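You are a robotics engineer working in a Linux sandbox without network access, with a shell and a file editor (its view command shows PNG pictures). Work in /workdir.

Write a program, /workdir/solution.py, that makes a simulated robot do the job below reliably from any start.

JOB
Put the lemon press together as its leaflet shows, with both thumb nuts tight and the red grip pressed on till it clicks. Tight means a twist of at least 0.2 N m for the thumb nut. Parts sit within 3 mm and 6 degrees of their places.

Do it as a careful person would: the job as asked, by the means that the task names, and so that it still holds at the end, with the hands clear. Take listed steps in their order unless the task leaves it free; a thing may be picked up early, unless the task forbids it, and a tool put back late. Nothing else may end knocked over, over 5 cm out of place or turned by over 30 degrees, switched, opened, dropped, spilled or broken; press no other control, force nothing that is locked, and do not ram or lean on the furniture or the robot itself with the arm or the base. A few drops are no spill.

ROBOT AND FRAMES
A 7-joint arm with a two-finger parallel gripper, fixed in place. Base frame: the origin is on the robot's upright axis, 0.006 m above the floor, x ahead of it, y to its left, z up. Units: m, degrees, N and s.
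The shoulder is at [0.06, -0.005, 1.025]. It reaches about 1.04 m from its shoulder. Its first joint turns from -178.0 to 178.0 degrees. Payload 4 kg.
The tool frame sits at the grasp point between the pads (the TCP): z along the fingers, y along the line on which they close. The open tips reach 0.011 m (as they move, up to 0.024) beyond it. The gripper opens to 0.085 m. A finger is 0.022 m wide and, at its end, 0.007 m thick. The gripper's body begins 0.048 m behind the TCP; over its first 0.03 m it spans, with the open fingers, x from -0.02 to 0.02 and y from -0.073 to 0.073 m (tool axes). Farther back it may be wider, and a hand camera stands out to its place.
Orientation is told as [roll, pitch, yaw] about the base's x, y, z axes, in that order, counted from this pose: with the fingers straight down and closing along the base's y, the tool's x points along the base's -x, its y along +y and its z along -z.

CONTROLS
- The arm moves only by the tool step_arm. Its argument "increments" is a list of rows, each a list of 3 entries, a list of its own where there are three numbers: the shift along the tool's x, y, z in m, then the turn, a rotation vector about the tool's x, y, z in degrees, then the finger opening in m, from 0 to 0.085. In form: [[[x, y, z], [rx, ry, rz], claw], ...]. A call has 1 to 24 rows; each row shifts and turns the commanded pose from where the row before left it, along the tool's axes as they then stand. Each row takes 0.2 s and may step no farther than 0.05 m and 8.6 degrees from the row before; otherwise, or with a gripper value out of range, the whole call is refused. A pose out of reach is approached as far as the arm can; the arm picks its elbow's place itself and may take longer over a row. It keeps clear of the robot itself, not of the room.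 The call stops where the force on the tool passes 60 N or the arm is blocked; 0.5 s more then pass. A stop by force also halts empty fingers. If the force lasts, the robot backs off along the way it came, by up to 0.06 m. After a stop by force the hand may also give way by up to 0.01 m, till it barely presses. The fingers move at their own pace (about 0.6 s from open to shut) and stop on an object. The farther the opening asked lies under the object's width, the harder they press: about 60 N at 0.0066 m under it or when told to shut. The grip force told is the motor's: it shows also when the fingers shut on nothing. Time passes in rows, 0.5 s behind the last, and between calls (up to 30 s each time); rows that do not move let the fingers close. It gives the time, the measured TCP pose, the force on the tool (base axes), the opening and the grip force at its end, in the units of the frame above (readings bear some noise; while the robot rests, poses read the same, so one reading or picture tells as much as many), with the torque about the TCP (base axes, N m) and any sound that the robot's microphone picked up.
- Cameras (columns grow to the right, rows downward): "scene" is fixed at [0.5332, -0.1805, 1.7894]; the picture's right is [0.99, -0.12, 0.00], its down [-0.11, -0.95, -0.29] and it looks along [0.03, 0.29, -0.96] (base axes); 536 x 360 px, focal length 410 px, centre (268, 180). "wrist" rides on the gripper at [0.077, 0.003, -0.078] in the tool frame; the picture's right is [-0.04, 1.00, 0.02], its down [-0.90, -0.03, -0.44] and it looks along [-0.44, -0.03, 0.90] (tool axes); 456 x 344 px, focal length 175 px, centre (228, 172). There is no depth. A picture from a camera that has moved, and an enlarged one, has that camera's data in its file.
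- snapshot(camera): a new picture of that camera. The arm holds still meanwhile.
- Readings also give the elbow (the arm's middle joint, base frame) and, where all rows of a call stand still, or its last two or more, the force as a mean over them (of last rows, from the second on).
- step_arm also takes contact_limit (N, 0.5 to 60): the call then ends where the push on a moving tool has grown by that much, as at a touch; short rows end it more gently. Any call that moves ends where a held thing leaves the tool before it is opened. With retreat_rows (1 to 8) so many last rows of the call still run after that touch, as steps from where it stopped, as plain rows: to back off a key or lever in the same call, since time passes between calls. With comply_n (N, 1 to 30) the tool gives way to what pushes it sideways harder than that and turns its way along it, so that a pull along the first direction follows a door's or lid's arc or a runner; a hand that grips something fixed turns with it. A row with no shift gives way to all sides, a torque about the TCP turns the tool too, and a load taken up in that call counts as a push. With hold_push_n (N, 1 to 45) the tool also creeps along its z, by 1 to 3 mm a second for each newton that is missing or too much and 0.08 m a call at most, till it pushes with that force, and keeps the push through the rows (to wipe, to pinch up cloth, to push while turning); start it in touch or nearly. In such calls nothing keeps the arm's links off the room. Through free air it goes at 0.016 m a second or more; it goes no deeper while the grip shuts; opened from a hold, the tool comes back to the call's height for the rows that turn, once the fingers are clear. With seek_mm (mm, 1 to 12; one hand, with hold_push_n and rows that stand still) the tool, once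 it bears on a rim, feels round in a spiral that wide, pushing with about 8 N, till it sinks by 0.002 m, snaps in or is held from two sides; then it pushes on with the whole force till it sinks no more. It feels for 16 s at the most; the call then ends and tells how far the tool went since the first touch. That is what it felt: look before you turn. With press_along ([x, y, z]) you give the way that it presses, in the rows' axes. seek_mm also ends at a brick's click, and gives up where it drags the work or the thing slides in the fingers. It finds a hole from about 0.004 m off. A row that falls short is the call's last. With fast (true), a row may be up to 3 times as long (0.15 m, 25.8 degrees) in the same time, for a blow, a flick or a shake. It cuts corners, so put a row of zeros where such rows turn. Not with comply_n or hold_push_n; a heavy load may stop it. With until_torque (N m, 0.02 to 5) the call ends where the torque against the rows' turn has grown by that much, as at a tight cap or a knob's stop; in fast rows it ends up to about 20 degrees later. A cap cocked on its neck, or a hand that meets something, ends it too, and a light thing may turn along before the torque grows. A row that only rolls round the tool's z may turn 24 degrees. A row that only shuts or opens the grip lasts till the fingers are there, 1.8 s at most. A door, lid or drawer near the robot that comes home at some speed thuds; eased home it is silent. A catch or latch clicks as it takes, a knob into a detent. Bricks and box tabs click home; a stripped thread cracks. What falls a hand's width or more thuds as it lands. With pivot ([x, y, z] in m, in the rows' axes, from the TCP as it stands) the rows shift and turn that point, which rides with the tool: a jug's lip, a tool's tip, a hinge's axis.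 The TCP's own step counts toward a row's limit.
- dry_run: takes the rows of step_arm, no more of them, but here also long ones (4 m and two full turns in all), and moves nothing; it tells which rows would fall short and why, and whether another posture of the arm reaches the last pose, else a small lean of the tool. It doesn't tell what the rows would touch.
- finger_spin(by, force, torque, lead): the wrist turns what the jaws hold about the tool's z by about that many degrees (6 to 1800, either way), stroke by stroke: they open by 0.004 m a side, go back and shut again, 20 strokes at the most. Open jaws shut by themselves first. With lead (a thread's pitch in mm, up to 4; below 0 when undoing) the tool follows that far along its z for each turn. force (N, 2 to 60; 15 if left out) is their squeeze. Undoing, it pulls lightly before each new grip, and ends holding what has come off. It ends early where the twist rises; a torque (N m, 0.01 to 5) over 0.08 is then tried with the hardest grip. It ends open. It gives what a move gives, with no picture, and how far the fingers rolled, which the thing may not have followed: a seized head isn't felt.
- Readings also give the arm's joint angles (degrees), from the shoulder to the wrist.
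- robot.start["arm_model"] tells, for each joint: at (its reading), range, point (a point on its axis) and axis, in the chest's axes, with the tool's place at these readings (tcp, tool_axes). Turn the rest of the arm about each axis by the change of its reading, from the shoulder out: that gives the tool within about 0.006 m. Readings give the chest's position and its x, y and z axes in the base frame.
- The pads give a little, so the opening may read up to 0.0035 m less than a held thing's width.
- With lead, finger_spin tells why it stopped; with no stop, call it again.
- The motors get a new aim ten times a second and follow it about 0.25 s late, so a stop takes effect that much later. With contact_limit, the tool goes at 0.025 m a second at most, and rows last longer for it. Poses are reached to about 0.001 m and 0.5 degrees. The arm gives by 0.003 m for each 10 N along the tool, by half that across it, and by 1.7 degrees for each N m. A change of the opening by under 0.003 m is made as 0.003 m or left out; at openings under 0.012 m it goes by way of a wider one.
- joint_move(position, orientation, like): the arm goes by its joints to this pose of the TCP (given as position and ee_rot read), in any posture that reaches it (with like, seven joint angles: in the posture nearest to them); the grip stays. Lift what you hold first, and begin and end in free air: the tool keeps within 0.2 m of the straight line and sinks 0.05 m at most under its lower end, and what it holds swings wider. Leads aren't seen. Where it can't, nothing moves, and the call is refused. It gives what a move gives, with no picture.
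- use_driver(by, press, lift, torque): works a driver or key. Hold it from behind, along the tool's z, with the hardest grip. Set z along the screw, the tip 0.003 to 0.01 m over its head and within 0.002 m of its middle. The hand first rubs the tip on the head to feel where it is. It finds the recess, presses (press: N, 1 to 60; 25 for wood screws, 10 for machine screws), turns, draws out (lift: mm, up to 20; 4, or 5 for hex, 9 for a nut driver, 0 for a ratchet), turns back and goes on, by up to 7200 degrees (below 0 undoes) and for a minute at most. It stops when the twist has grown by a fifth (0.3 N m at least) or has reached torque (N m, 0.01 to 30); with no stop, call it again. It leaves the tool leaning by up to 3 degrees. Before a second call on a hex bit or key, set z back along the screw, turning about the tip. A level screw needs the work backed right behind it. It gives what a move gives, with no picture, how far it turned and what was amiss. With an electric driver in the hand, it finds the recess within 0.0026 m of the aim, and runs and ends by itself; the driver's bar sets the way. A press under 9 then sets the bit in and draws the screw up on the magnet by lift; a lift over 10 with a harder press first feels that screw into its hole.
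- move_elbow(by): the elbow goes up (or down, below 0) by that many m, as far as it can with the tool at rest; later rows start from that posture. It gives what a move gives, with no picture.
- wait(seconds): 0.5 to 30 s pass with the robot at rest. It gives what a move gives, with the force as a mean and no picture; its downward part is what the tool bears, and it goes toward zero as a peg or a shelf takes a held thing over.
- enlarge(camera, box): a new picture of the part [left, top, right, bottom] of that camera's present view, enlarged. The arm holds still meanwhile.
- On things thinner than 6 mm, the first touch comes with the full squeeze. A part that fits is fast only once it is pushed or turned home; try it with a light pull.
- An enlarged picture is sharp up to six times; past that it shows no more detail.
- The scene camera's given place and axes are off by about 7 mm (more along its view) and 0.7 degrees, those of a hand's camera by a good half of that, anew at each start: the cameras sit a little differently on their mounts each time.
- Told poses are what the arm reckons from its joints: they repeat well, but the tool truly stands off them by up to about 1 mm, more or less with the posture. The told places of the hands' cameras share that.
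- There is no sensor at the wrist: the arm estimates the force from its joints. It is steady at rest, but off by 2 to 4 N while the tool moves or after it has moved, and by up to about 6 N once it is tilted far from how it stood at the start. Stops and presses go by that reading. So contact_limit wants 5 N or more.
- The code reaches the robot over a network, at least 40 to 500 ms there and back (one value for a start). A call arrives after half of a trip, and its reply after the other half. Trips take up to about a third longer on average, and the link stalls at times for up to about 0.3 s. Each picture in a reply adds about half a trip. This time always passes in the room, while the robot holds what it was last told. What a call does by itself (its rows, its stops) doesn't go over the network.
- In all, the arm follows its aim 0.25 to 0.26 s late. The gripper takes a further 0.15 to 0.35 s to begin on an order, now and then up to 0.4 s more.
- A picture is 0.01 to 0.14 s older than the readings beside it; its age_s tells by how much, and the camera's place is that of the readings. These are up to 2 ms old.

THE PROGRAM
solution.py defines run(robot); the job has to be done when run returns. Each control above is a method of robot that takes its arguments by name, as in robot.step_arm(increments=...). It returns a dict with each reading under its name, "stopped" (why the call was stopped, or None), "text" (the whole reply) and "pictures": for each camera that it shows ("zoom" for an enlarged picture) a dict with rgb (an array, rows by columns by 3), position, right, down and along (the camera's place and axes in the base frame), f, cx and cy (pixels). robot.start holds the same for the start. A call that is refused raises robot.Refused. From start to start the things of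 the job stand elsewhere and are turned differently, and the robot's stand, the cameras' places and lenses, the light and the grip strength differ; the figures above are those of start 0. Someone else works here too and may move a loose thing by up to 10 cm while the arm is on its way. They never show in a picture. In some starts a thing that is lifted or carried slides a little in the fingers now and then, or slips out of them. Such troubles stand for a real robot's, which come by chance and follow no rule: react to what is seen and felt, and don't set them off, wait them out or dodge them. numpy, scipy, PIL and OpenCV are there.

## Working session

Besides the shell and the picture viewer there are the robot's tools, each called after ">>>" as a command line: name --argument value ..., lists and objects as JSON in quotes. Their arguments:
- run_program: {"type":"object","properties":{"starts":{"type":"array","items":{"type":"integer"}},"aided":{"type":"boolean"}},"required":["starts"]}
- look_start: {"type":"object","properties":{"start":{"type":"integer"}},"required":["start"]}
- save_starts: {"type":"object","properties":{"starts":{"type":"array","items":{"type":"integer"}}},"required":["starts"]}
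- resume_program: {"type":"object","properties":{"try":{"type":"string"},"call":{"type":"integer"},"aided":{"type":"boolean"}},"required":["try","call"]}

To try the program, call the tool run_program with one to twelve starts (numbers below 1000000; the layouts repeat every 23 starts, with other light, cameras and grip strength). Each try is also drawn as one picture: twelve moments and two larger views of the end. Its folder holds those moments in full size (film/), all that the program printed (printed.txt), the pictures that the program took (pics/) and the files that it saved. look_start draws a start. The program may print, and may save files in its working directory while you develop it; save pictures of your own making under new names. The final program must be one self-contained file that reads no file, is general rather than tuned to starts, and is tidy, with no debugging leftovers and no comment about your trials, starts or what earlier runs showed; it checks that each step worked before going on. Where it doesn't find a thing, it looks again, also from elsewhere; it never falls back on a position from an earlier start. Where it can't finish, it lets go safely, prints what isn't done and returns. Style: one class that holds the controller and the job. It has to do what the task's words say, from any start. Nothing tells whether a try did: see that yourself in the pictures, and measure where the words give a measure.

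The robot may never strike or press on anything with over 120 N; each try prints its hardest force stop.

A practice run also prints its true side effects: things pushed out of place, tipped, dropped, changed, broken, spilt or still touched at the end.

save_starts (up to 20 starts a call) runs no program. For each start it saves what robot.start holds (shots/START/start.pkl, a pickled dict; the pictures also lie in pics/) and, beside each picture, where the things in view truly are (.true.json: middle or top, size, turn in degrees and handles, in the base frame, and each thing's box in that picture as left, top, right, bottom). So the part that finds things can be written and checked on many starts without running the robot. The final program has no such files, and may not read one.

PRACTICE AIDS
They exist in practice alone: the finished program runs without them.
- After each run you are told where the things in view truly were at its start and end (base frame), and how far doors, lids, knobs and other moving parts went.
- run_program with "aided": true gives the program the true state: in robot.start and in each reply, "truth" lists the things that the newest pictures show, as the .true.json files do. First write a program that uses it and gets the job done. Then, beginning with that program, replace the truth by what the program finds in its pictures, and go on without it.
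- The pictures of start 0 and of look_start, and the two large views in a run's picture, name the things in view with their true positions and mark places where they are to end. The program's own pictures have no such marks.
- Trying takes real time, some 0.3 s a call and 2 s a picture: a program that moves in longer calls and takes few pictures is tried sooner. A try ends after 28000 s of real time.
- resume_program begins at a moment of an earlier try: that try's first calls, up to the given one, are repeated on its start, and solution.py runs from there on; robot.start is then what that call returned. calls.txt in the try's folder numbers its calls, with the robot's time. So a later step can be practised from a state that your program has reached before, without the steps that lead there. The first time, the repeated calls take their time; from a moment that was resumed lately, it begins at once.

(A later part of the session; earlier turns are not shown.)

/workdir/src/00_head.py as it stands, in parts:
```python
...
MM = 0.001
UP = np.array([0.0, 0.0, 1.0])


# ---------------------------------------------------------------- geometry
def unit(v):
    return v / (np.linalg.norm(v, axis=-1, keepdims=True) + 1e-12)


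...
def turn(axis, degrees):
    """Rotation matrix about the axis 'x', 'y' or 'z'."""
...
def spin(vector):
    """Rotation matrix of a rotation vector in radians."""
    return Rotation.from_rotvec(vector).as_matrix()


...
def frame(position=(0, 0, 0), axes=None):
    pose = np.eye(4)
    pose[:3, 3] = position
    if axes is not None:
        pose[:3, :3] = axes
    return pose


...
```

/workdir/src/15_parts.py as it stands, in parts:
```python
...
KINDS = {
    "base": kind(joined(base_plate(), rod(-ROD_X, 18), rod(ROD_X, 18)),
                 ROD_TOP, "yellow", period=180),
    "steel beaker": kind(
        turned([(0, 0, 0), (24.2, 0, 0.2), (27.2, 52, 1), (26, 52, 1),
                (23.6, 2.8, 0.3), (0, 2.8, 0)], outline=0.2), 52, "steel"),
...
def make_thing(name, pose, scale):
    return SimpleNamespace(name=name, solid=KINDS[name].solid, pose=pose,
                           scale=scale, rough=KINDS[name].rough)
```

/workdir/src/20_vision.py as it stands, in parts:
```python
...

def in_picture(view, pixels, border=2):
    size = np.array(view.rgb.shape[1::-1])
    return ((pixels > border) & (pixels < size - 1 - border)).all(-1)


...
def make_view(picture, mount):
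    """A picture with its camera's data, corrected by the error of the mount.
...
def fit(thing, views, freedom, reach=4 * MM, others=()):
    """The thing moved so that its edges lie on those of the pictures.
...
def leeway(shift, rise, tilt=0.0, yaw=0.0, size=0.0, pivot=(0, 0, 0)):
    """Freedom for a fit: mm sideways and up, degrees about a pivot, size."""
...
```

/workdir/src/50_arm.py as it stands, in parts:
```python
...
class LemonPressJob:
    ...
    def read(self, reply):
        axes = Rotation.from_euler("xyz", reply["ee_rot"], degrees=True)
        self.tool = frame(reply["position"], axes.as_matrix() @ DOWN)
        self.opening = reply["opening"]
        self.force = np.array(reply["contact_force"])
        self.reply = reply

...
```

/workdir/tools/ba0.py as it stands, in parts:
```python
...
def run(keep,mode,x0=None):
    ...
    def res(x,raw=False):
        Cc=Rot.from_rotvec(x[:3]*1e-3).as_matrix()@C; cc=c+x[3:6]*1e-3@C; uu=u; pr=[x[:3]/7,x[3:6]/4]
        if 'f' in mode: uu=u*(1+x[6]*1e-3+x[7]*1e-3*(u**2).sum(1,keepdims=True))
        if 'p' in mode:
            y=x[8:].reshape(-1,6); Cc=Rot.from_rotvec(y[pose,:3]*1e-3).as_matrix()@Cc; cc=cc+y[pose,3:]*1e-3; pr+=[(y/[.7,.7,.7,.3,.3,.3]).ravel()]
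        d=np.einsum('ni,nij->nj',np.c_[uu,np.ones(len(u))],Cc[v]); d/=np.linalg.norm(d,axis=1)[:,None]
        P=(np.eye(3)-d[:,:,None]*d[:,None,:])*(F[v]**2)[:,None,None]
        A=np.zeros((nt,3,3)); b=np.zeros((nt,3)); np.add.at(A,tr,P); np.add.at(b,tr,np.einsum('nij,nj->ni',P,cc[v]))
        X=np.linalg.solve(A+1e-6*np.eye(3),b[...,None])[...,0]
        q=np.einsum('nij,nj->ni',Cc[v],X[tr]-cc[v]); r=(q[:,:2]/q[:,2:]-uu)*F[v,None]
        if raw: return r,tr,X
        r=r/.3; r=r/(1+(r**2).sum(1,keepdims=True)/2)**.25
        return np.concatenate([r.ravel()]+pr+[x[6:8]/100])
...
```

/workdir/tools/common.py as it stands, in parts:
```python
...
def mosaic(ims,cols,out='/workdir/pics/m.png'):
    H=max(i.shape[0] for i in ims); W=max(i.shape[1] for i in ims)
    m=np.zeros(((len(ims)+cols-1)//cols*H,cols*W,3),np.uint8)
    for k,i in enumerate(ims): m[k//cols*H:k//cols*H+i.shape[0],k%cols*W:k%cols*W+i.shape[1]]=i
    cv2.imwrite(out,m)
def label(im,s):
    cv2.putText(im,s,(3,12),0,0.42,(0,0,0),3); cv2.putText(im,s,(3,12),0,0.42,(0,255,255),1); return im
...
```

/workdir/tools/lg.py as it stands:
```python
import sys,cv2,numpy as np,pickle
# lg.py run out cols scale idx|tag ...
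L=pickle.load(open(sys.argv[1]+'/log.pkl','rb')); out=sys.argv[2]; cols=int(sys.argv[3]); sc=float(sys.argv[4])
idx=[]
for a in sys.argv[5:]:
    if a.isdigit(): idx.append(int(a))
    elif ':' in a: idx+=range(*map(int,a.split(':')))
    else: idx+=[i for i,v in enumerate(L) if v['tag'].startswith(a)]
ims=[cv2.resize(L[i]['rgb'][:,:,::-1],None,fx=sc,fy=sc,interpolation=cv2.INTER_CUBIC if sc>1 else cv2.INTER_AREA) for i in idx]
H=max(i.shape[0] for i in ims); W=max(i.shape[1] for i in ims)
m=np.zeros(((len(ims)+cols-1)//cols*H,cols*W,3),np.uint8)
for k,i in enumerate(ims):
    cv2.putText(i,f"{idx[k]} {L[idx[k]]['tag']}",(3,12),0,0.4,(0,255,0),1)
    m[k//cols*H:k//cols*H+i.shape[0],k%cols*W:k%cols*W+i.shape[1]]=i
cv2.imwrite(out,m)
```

```bash
cd /workdir && python3 tools/lg.py runs/007_start0 pics/m.png 4 0.9 first wide && cat shots/0/pics/000_scene.true.json | python3 -c "
import json,sys
d=json.load(sys.stdin)
for t in (d if isinstance(d,list) else d.get('things',d)): print(t)"
```

```text
{'name': 'lemon press base', 'centre': [0.612, 0.175, 0.827], 'size': [0.176, 0.102, 0.187], 'yaw': 93.0, 'tilt': 0, 'foot_top_z': [0.734, 0.92], 'box': [260, 111, 309, 199]}
{'name': 'steel beaker', 'centre': [0.684, -0.071, 0.77], 'size': [0.054, 0.052, 0.051], 'yaw': -67.0, 'tilt': 0, 'foot_top_z': [0.745, 0.796], 'box': [316, 238, 339, 262]}
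{'name': 'short sleeve', 'centre': [0.206, 0.314, 0.763], 'size': [0.019, 0.019, 0.059], 'yaw': 92.0, 'tilt': 0, 'foot_top_z': [0.734, 0.792], 'box': [122, 122, 136, 137]}
{'name': 'short sleeve', 'centre': [0.499, 0.335, 0.763], 'size': [0.019, 0.019, 0.059], 'yaw': 41.0, 'tilt': 0, 'foot_top_z': [0.734, 0.792], 'box': [232, 103, 240, 119]}
{'name': 'ring bridge', 'centre': [0.277, 0.37, 0.757], 'size': [0.16, 0.074, 0.008], 'yaw': 26.0, 'tilt': 0, 'foot_top_z': [0.753, 0.761], 'box': [128, 93, 181, 126]}
{'name': 'pip strainer', 'centre': [0.764, -0.189, 0.757], 'size': [0.077, 0.077, 0.023], 'yaw': 22.0, 'tilt': 0, 'foot_top_z': [0.745, 0.768], 'box': [351, 280, 384, 313]}
{'name': 'reamer cone', 'centre': [0.764, -0.03, 0.763], 'size': [0.042, 0.042, 0.037], 'yaw': 10.0, 'tilt': 0, 'foot_top_z': [0.745, 0.781], 'box': [345, 222, 364, 240]}
{'name': 'domed plunger', 'centre': [0.857, 0.009, 0.803], 'size': [0.065, 0.064, 0.117], 'yaw': -60.0, 'tilt': 0, 'foot_top_z': [0.745, 0.862], 'box': [374, 198, 403, 226]}
{'name': 'long sleeve', 'centre': [0.397, 0.311, 0.785], 'size': [0.016, 0.016, 0.08], 'yaw': 164.0, 'tilt': 0, 'foot_top_z': [0.745, 0.825], 'box': [193, 110, 203, 128]}
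{'name': 'long sleeve', 'centre': [0.466, 0.361, 0.785], 'size': [0.016, 0.016, 0.08], 'yaw': -30.0, 'tilt': 0, 'foot_top_z': [0.745, 0.825], 'box': [218, 90, 227, 109]}
{'name': 'crossbar', 'centre': [0.253, 0.448, 0.758], 'size': [0.156, 0.037, 0.01], 'yaw': -145.0, 'tilt': 0, 'foot_top_z': [0.753, 0.763], 'box': [121, 67, 168, 104]}
{'name': 'guide bush', 'centre': [0.909, 0.091, 0.743], 'size': [0.027, 0.027, 0.02], 'yaw': 138.0, 'tilt': 0, 'foot_top_z': [0.734, 0.753], 'box': [394, 174, 406, 185]}
{'name': 'thumb nut', 'centre': [0.486, 0.555, 0.742], 'size': [0.029, 0.029, 0.016], 'yaw': -22.0, 'tilt': 0, 'foot_top_z': [0.734, 0.749], 'box': [220, 42, 230, 52]}
{'name': 'thumb nut', 'centre': [0.489, 0.426, 0.753], 'size': [0.029, 0.029, 0.016], 'yaw': 97.0, 'tilt': 0, 'foot_top_z': [0.745, 0.761], 'box': [224, 78, 235, 89]}
{'name': 'palm grip', 'centre': [0.842, -0.163, 0.759], 'size': [0.041, 0.041, 0.029], 'yaw': -77.0, 'tilt': 0, 'foot_top_z': [0.745, 0.774], 'box': [388, 272, 406, 290]}
```

View /workdir/pics/m.png

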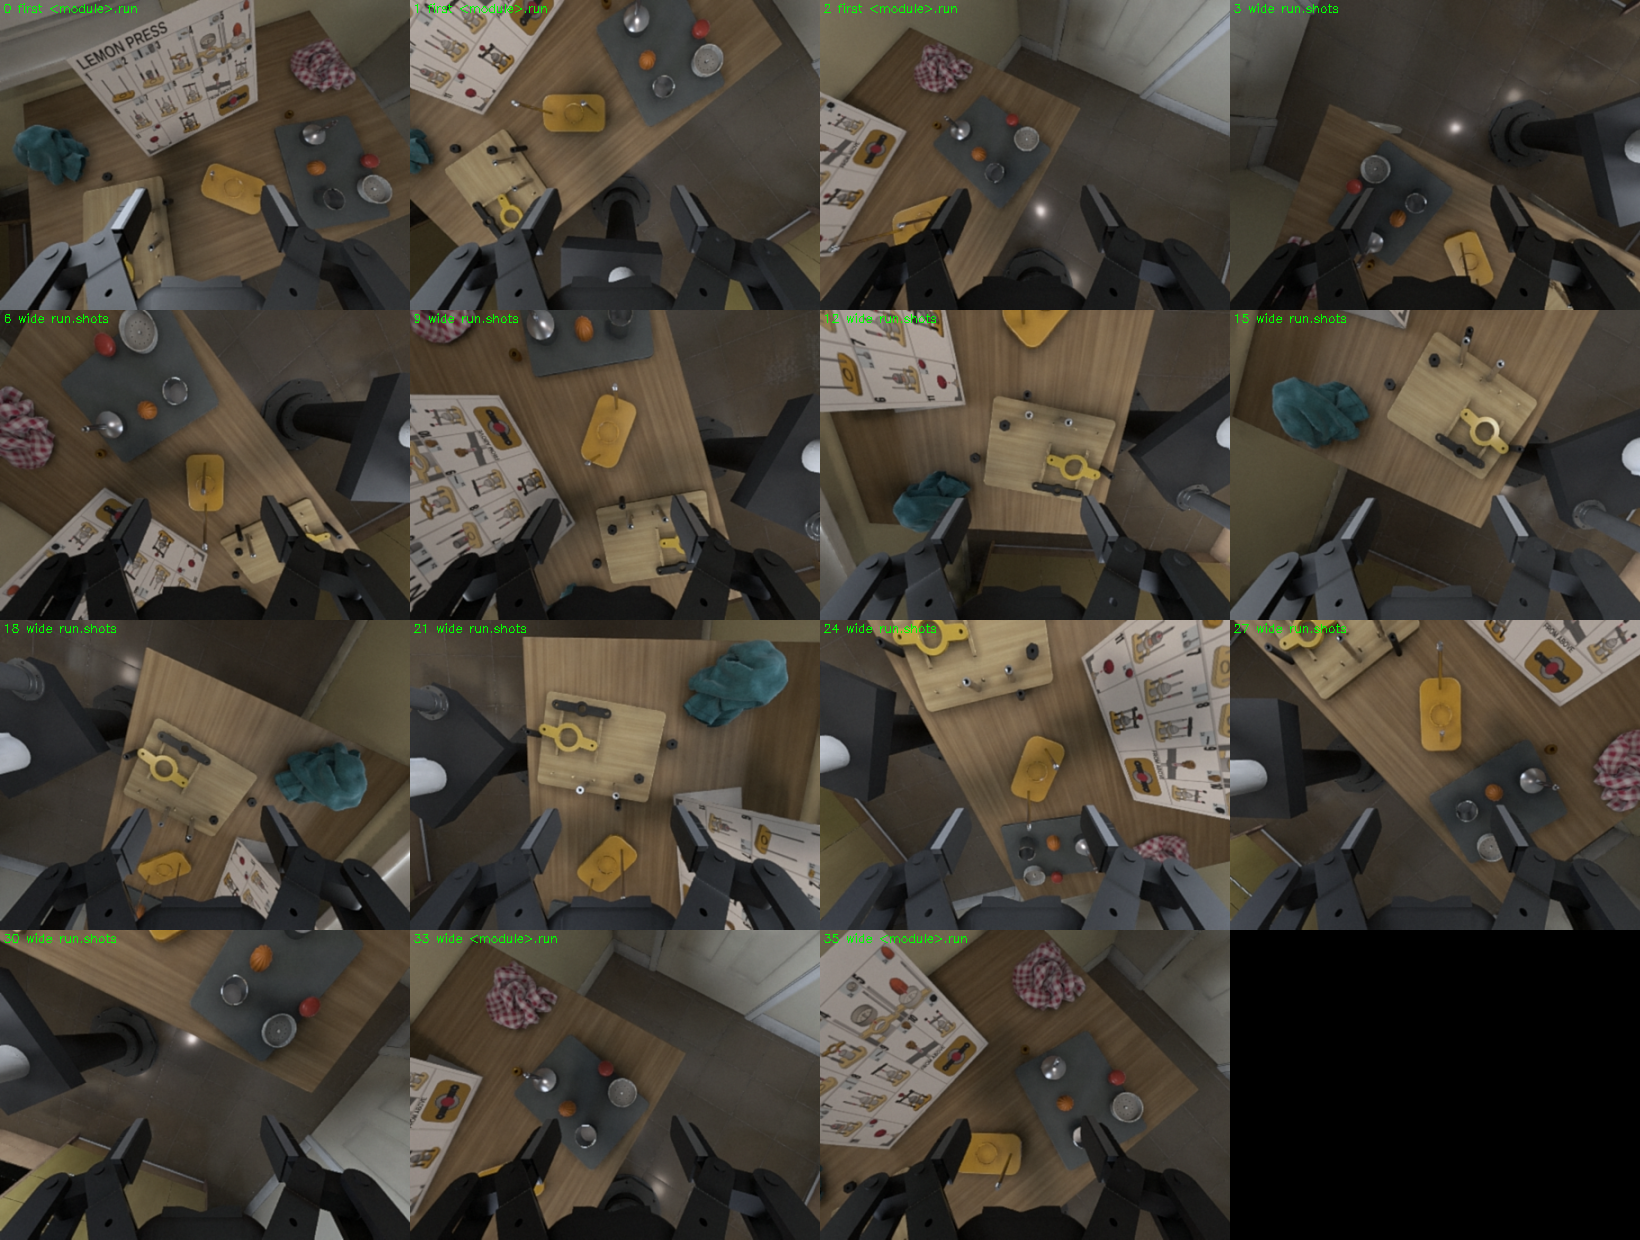

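```bash
cd /workdir && cat > src/22_calibrate.py <<'EOF'
def feature_tracks(views):
    """Features seen in three views or more: view, pixel and track of each."""
    sift = cv2.SIFT_create(900, contrastThreshold=0.015,
                           enable_precise_upscale=True)
    pixels, rays, looks = [], [], []
    for view in views:
        grey = cv2.cvtColor(view.rgb, cv2.COLOR_RGB2GRAY)
        grey = cv2.convertScaleAbs(grey, alpha=220 / np.percentile(grey + 1.0, 99))
        keys, look = sift.detectAndCompute(grey, None)
        pixels.append(np.array([key.pt for key in keys]).reshape(-1, 2))
        looks.append(unit(np.sqrt(look)) if keys else np.zeros((0, 128)))
        rays.append(ray_of(view, pixels[-1]))
    first = np.cumsum([0] + [len(p) for p in pixels])
    links = [np.zeros((0, 2), int)]
    for i, j in itertools.combinations(range(len(views)), 2):
        baseline = views[j].eye - views[i].eye
        if np.linalg.norm(baseline) < 0.01 or min(len(rays[i]), len(rays[j])) < 5:
            continue
        likeness = looks[i] @ looks[j].T
        a, b = np.arange(len(likeness)), likeness.argmax(1)
        best = likeness[a, b]
        likeness[a, b] = 0
        normal = np.cross(rays[i], rays[j][b])
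        depth = ((np.cross(baseline, rays[j][b]) * normal).sum(1)
                 / ((normal ** 2).sum(1) + 1e-12))
        height = views[i].eye[2] + depth * rays[i][:, 2]
        good = ((1 - best < 0.55 * (1 - likeness.max(1))) & (depth > 0.14)
                & (abs(unit(normal) @ baseline) < 0.015)
                & (height > WORK_HEIGHTS[0]) & (height < WORK_HEIGHTS[1]))
        links.append(np.c_[a + first[i], b + first[j]][good])
    links = np.vstack(links)
    graph = coo_matrix((np.ones(len(links)), links.T), (first[-1],) * 2)
    track = connected_components(graph, directed=False)[1]
    keep = np.bincount(track)[track] >= 3
    source = np.repeat(np.arange(len(views)), np.diff(first))
    return source[keep], np.vstack(pixels)[keep], track[keep]


def calibrate(pictures):
    """The error of the camera's mount, and the places of the features seen.

    A bundle adjustment, in which each stop of the arm may be a little off too.
    """
    views = [make_view(picture, np.zeros(6)) for picture in pictures]
    source, pixels, track = feature_tracks(views)
    eyes, axes, focal, centre = (
        np.array([getattr(view, name) for view in views])[source]
        for name in ("eye", "axes", "f", "centre"))
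    stop = np.unique(eyes.round(3), axis=0, return_inverse=True)[1].ravel() + 1
    track = np.unique(track, return_inverse=True)[1]
    seen = np.c_[(pixels - centre) / focal[:, None], np.ones(len(track))]
    prior = np.vstack([np.repeat([7, 4], 3)]
                      + [np.repeat([0.7, 0.3], 3)] * stop.max()) * MM
    error = np.zeros_like(prior)
    trust = np.ones(len(track))
    rows = np.arange(len(track))
    by_track = coo_matrix((trust, (track, rows))).tocsr()

    def summed(terms):
        total = by_track @ (terms.reshape(len(track), -1) * trust[:, None])
        return total.reshape(-1, *terms.shape[1:])

    for limit in (30, 15, 8, 5, 3, 2, 1.5, 1.5, 1.5, 1.5):
        total = error[0] + error[stop]
        eye = eyes + np.einsum("ni,nij->nj", total[:, 3:], axes)
        look = spin(total[:, :3]) @ axes
        flat = (np.eye(3)[:2] - seen[:, :2, None] * UP) * focal[:, None, None]
        depth = np.ones(len(track))
        for _ in range(2):
            slope = flat / depth[:, None, None]
            by_point = slope @ look
            square = by_point.transpose(0, 2, 1) @ by_point
            doubt = np.linalg.inv(summed(square) + 1e-9 * np.eye(3))
            points = (doubt @ summed(square @ eye[..., None]))[..., 0]
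            local = np.einsum("nij,nj->ni", look, points[track] - eye)
            depth = np.maximum(local[:, 2], 0.1)
        miss = slope @ local[..., None]
        worst = np.zeros(len(points))
        np.maximum.at(worst, track, np.linalg.norm(miss, axis=(1, 2)))
        by_error = np.zeros((len(track), len(error), 6, 2))
        by_error[rows, stop] = by_error[:, 0] = np.concatenate(
            [np.cross(local[:, None], slope), -slope], 2).transpose(0, 2, 1)
        by_error = by_error.reshape(len(track), -1, 2)
        mixed = summed(by_error @ by_point)
        weighted, over = by_error * trust[:, None, None], ([0, 2], [0, 2])
        stiffness = (np.tensordot(weighted, by_error, over)
                     - np.tensordot(mixed @ doubt, mixed, over))
        hold = (0.2 * limit / prior.ravel()) ** 2
        if limit < 30:
            error -= np.linalg.solve(
                stiffness + np.diag(hold), hold * error.ravel()
                + np.tensordot(weighted, miss, over)[:, 0]).reshape(-1, 6)
        trust = ((worst[track] < limit) + 1e-6) / np.sqrt(
            1 + (miss ** 2).sum((1, 2)) / (0.25 * limit) ** 2)
    firm = (worst < 1.5) & (np.trace(doubt, axis1=1, axis2=2) < (6 * MM) ** 2)
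    return error[0], points[firm]


EOF
python3 - <<'EOF'
import re
s=open('/workdir/src/20_vision.py').read()
s=s.replace('''def in_picture(view''','''def ray_of(view, pixels):
    flat = (pixels - view.centre) / view.f
    return unit(np.c_[flat, np.ones(len(flat))] @ view.axes)


def in_picture(view''',1)
open('/workdir/src/20_vision.py','w').write(s)
s=open('/workdir/src/00_head.py').read()
s=s.replace('''UP = np.array([0.0, 0.0, 1.0])
''','''UP = np.array([0.0, 0.0, 1.0])
WORK_HEIGHTS = (0.66, 1.05)
''')
open('/workdir/src/00_head.py','w').write(s)
EOF
cat > tools/t_cal.py <<'EOF'
exec(open('/workdir/tools/common.py').read())
import time
ims=[]
for run in sys.argv[1:]:
    L=pickle.load(open(run+'/log.pkl','rb')); t=time.time()
    m,P=calibrate(L); dt=time.time()-t
    b=L[-1]['truth']['lemon press base'][0]
    h,e=np.histogram(P[:,2],np.arange(.7,.8,.001)); pk=[(round(e[i]+.0005,4),int(h[i-1:i+2].sum())) for i in range(2,len(h)-2) if h[i]==h[max(i-4,0):i+5].max() and h[i]>8]
    print(run,(m*1e3).round(2),len(P),'%.1fs'%dt,b['foot_top_z'][0],[(float(a),b) for a,b in pk],flush=True)
    pickle.dump((m,P),open(run+'/cal.pkl','wb'))
    im=np.zeros((400,400,3),np.uint8)
    for p in P:
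        c=cv2.applyColorMap(np.uint8([[np.clip((p[2]-b['foot_top_z'][0])/.28*255+20,0,255)]]),cv2.COLORMAP_TURBO)[0,0]
        cv2.circle(im,(int(200-p[1]*220),int(330-p[0]*220)),1,c.tolist(),-1)
    for n,ts in L[-1]['truth'].items():
        for t in ts: cv2.circle(im,(int(200-t['centre'][1]*220),int(330-t['centre'][0]*220)),int(t['size'][1]*110)+1,(255,255,255),1)
    ims.append(label(im,run[9:]))
mosaic(ims,4)
EOF
python3 tools/t_cal.py runs/007_start0 runs/006_start24 runs/007_start{2,3,4,5,6,7,8,9,10,11}
```

```text
Traceback (most recent call last):
  File "/workdir/tools/t_cal.py", line 6, in <module>
    m,P=calibrate(L); dt=time.time()-t
        ~~~~~~~~~^^^
  File "ALL", line 584, in calibrate
ValueError: shape-mismatch for sum
```

View /workdir/pics/m.png

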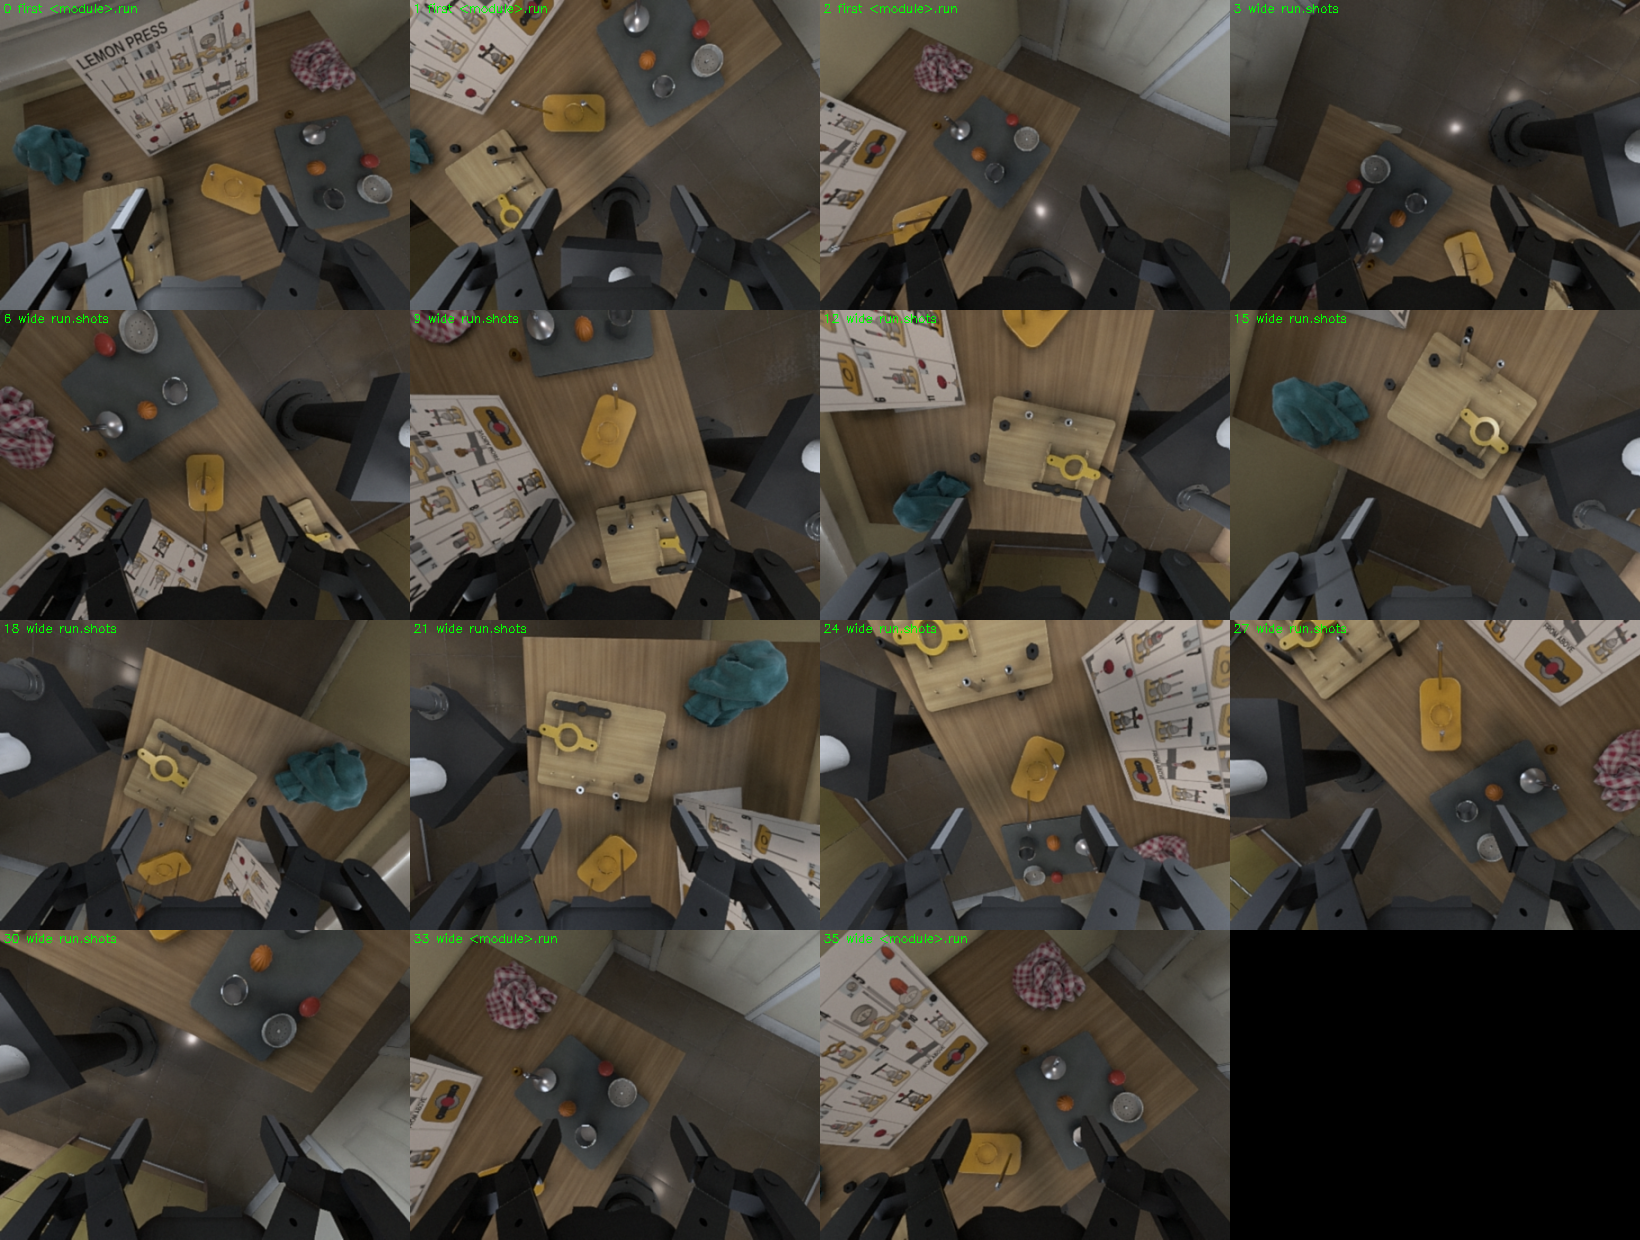

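```bash
cd /workdir && sed -i 's/+ np.tensordot(weighted, miss, over)\[:, 0\]).reshape(-1, 6)/+ (weighted @ miss).sum((0, 2))).reshape(-1, 6)/' src/22_calibrate.py && python3 tools/t_cal.py runs/007_start0 runs/006_start24 runs/007_start{2,3,4,5,6,7,8,9,10,11}
```

```text
runs/007_start0 [-2.74  1.83 -7.79  2.76 -1.33 -6.53] 253 3.0s 0.734 [(0.7605, 24)]
runs/006_start24 [ 2.7   0.95 -4.31 -0.28 -0.56  2.92] 482 2.9s 0.738 [(0.7385, 29), (0.7495, 36), (0.7645, 39)]
runs/007_start2 [-5.35  9.    4.06  4.57 -1.47 -1.7 ] 231 2.3s 0.737 [(0.7365, 16), (0.7625, 19)]
runs/007_start3 [-9.71  2.4  -2.66  1.78 -6.69  2.23] 441 2.7s 0.733 [(0.7435, 26), (0.7445, 21), (0.7595, 31)]Traceback (most recent call last):
  File "/workdir/tools/t_cal.py", line 16, in <module>
    for t in ts: cv2.circle(im,(int(200-t['centre'][1]*220),int(330-t['centre'][0]*220)),int(t['size'][1]*110)+1,(255,255,255),1)
                                                                                             ~^^^^^^^^
KeyError: 'size'
```

```bash
cd /workdir && sed -i "s/t\['size'\]\[1\]/t.get('size',[0,0])[1]/" tools/t_cal.py && python3 tools/t_cal.py runs/007_start0 runs/006_start24 runs/007_start{2,3,4,5,6,7,8,9,10,11} && python3 -c "
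import pickle
L=pickle.load(open('runs/007_start3/log.pkl','rb'))
for n,t in L[-1]['truth'].items():
    if 'board' in n or 'leaf' in n or 'size' not in t[0] or 'cloth' in n or 'towel' in n: print(t)
print(list(L[-1]['truth']))"
```

```text
runs/007_start0 [-2.74  1.83 -7.79  2.76 -1.33 -6.53] 253 2.7s 0.734 [(0.7605, 24)]
runs/006_start24 [ 2.7   0.95 -4.31 -0.28 -0.56  2.92] 482 2.8s 0.738 [(0.7385, 29), (0.7495, 36), (0.7645, 39)]
runs/007_start2 [-5.35  9.    4.06  4.57 -1.47 -1.7 ] 231 2.2s 0.737 [(0.7365, 16), (0.7625, 19)]
runs/007_start3 [-9.71  2.4  -2.66  1.78 -6.69  2.23] 441 2.6s 0.733 [(0.7435, 26), (0.7445, 21), (0.7595, 31)]
runs/007_start4 [-2.16 -6.96  2.32  1.64  4.98 -2.48] 441 2.9s 0.735 [(0.7625, 35)]
runs/007_start5 [ 0.36 -3.29 -0.62  2.52 -8.52 -1.22] 431 3.0s 0.731 [(0.7425, 21), (0.7565, 30)]
runs/007_start6 [ 8.82  1.51 -0.31  1.28  1.01  4.95] 317 3.2s 0.739 [(0.7655, 23)]
runs/007_start7 [  7.52 -10.55  -2.47   3.54  -0.46   1.72] 335 2.5s 0.745 [(0.7685, 22), (0.7735, 16)]
runs/007_start8 [ 4.35  1.86 -3.01  1.32  3.75  9.35] 398 3.4s 0.746 [(0.7735, 28)]
runs/007_start9 [-4.07 -2.67 -3.56  1.84  2.9   3.2 ] 380 2.3s 0.733 [(0.7355, 28), (0.7465, 32), (0.7605, 25)]
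runs/007_start10 [  4.06 -12.41   4.41  -2.04  -0.85  -4.67] 388 2.2s 0.747 [(0.7455, 40), (0.7735, 25)]
runs/007_start11 [ 3.05  0.31  2.44 -0.18  0.3  -0.46] 400 2.8s 0.75 [(0.7605, 19), (0.7755, 21)]
[{'name': 'peg board', 'centre': [0.287, 0.387, 0.746], 'size': [0.247, 0.313, 0.027], 'yaw': -59.0, 'tilt': 0, 'foot_top_z': [0.733, 0.76]}]
[{'name': 'lemon press leaflet', 'centre': [0.731, 0.398, 0.866], 'size': [0.42, 0.193, 0.265], 'yaw': -53.0, 'tilt': 0, 'foot_top_z': [0.733, 0.998]}]
[{'name': 'draining board', 'centre': [0.72, -0.031, 0.739], 'size': [0.281, 0.319, 0.011], 'yaw': -37.0, 'tilt': 0, 'foot_top_z': [0.733, 0.744]}]
[{'name': 'teal t-shirt', 'centre': [0.429, 0.733, 0.765], 'corners': [[0.376, 0.617, 0.741], [0.464, 0.631, 0.735], [0.453, 0.852, 0.737], [0.397, 0.841, 0.737]], 'top_z': 0.844, 'own_corners': [[0.371, 0.787, 0.735], [0.427, 0.741, 0.734], [0.391, 0.629, 0.734], [0.447, 0.825, 0.734]], 'lies_open': 0.21, 'neck': [0.47, 0.657, 0.738]}]
['lemon press base', 'steel beaker', 'short sleeve', 'ring bridge', 'pip strainer', 'reamer cone', 'domed plunger', 'long sleeve', 'crossbar', 'guide bush', 'thumb nut', 'palm grip', 'peg board', 'lemon press leaflet', 'draining board', 'teal t-shirt']
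```

View /workdir/pics/m.png

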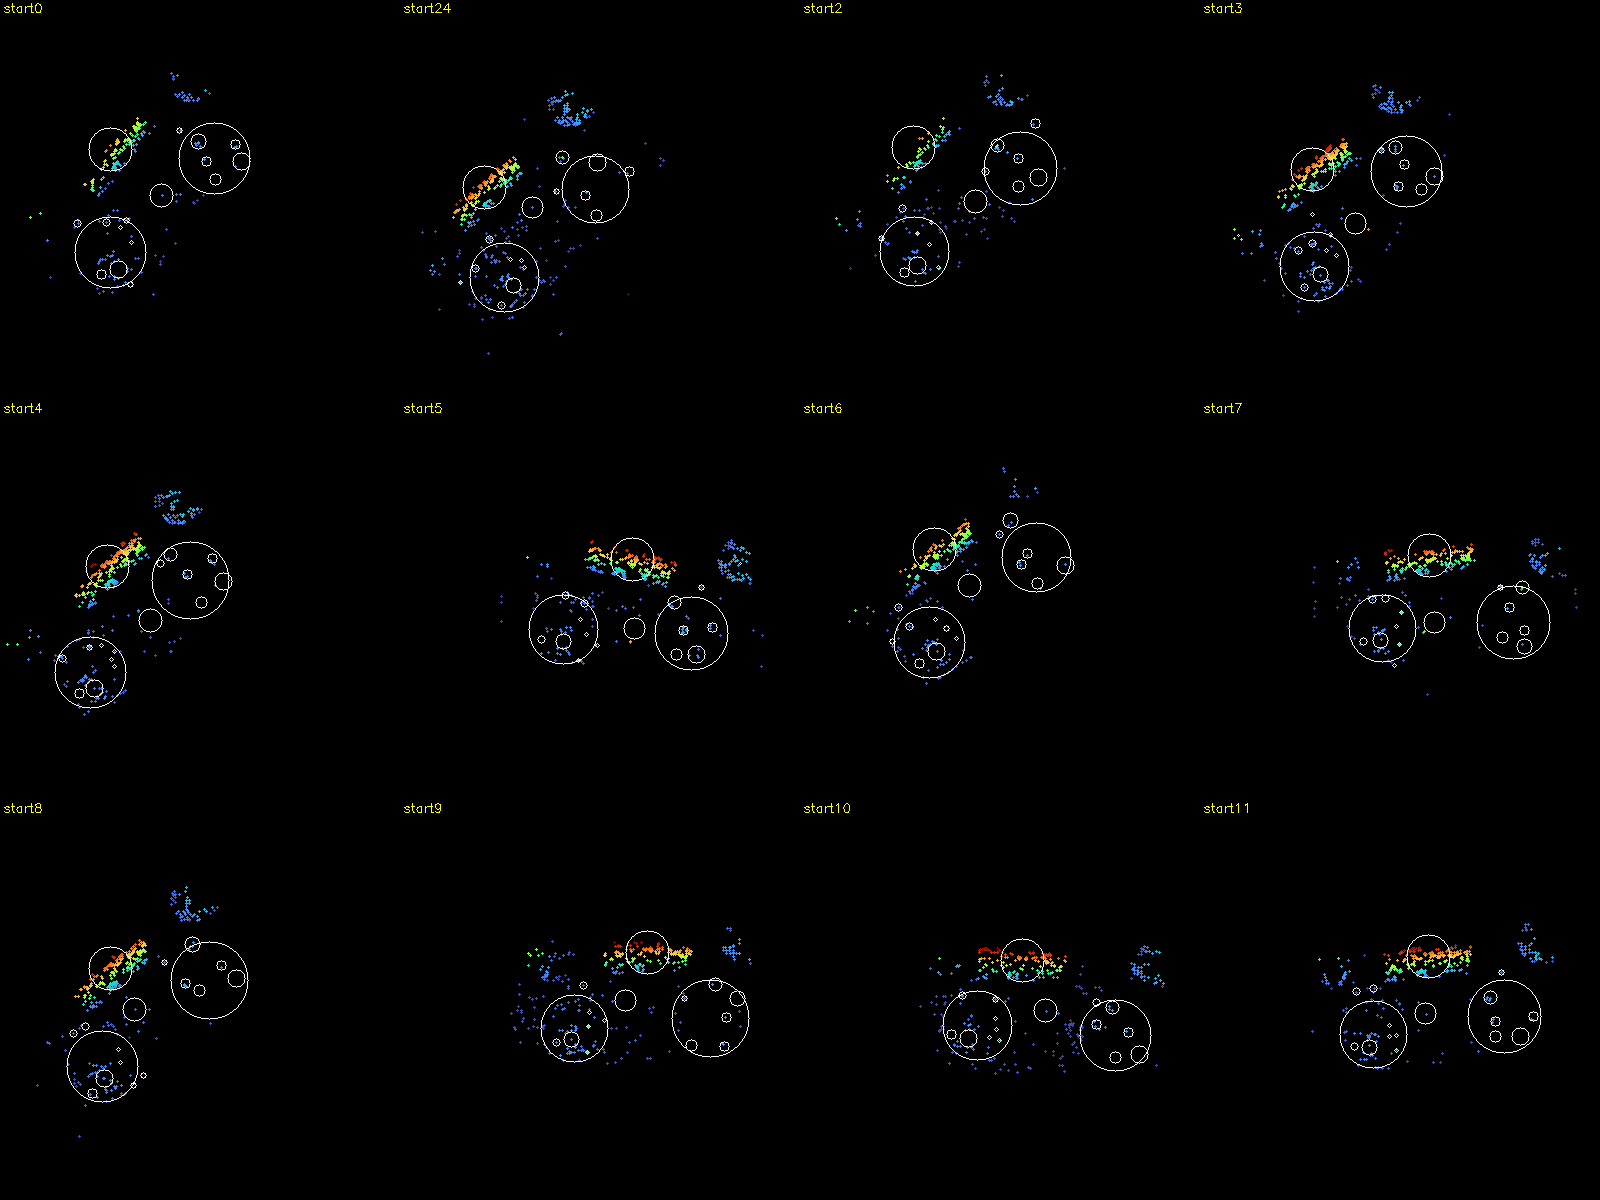

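```bash
cd /workdir && cat >> tools/common.py <<'EOF'
SURVEYS=['/workdir/runs/007_start0','/workdir/runs/006_start24']+['/workdir/runs/007_start%d'%i for i in range(2,12)]
REL=[1,.965,.9856,.9715,.9912,.9658,1.0062,.9453,.9965,.9453,.9839,.9537]
def survey(i):
    run=SURVEYS[i]; L=pickle.load(open(run+'/log.pkl','rb')); m,P=pickle.load(open(run+'/cal.pkl','rb'))
    V=[make_view(p,m) for p in L]
    for v,p in zip(V,L): v.tag=p['tag']
    return V,P,truethings(L[-1]['truth'],.977*REL[i])
def truethings(truth,s):
    T=[]
    for n,ts in truth.items():
        n=n.replace('lemon press ','')
        if n in KINDS:
            for t in ts:
                h=KINDS[n].height*s; th=make_thing(n,frame([*t['centre'][:2],(t['centre'][2]-h/2+t['foot_top_z'][0]+t['foot_top_z'][1]-h)/3],turn('z',t['yaw'])),s); th.tilt=t['tilt']; th.t=t; T.append(th)
    return T
EOF
cat > tools/t_fit.py <<'EOF'
exec(open('/workdir/tools/common.py').read())
import time
R={}
for i in range(12):
    V,P,T=survey(i); V=[v for v in V if v.tag.startswith('tile')]
    for t in T:
        if t.tilt>2: continue
        t0=time.time(); k=KINDS[t.name]
        f=fit(t,V,leeway(3,3,0,15 if k.period==60 else 3*bool(k.period),.02*(t.name=='base')),3*MM)
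        R.setdefault(t.name,[]).append([*((f.pose-t.pose)[:3,3]/MM),f.support,f.evidence,(f.scale/t.scale-1)*100,time.time()-t0])
for n,r in R.items():
    r=np.array(r); print('%-14s'%n,'mean',r.mean(0).round(2),'sd',r.std(0)[[0,1,2,3,5]].round(2),'min sup',r[:,3].min().round(2))
EOF
python3 tools/t_fit.py
```

```text
base           mean [  -0.1     0.55    0.09    0.51 1727.96    0.4     0.32] sd [0.75 0.77 0.83 0.03 0.13] min sup 0.45
steel beaker   mean [  0.58  -0.21  -1.76   0.46 408.61   0.     0.08] sd [0.68 0.9  1.17 0.03 0.  ] min sup 0.41
short sleeve   mean [ -0.11   0.27  -0.05   0.43 211.97   0.     0.06] sd [0.67 0.74 1.09 0.07 0.  ] min sup 0.3
ring bridge    mean [ -0.05   0.08  -0.42   0.6  859.94   0.     0.08] sd [0.62 0.6  0.88 0.03 0.  ] min sup 0.55
pip strainer   mean [ -0.1    0.18   0.29   0.57 631.55   0.     0.12] sd [0.52 0.7  1.14 0.02 0.  ] min sup 0.54
reamer cone    mean [  0.04   0.34   0.61   0.61 207.41   0.     0.05] sd [0.57 0.91 1.05 0.05 0.  ] min sup 0.52
domed plunger  mean [ -0.12   0.1    0.37   0.41 383.95   0.     0.1 ] sd [0.65 0.8  1.18 0.05 0.  ] min sup 0.33
long sleeve    mean [ -0.03   0.29  -0.24   0.37 122.96   0.     0.06] sd [0.57 0.57 1.06 0.06 0.  ] min sup 0.24
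crossbar       mean [  0.07  -0.1   -0.79   0.49 522.26   0.     0.06] sd [0.77 0.51 1.09 0.04 0.  ] min sup 0.4
guide bush     mean [  0.01   0.24  -0.2    0.45 266.28   0.     0.06] sd [0.65 0.88 1.26 0.05 0.  ] min sup 0.38
thumb nut      mean [-0.15  0.02 -0.68  0.24 96.97  0.    0.05] sd [0.79 0.63 0.98 0.02 0.  ] min sup 0.2
palm grip      mean [ -0.29   0.34  -0.35   0.71 237.46   0.     0.05] sd [0.5  1.03 1.15 0.07 0.  ] min sup 0.59
```

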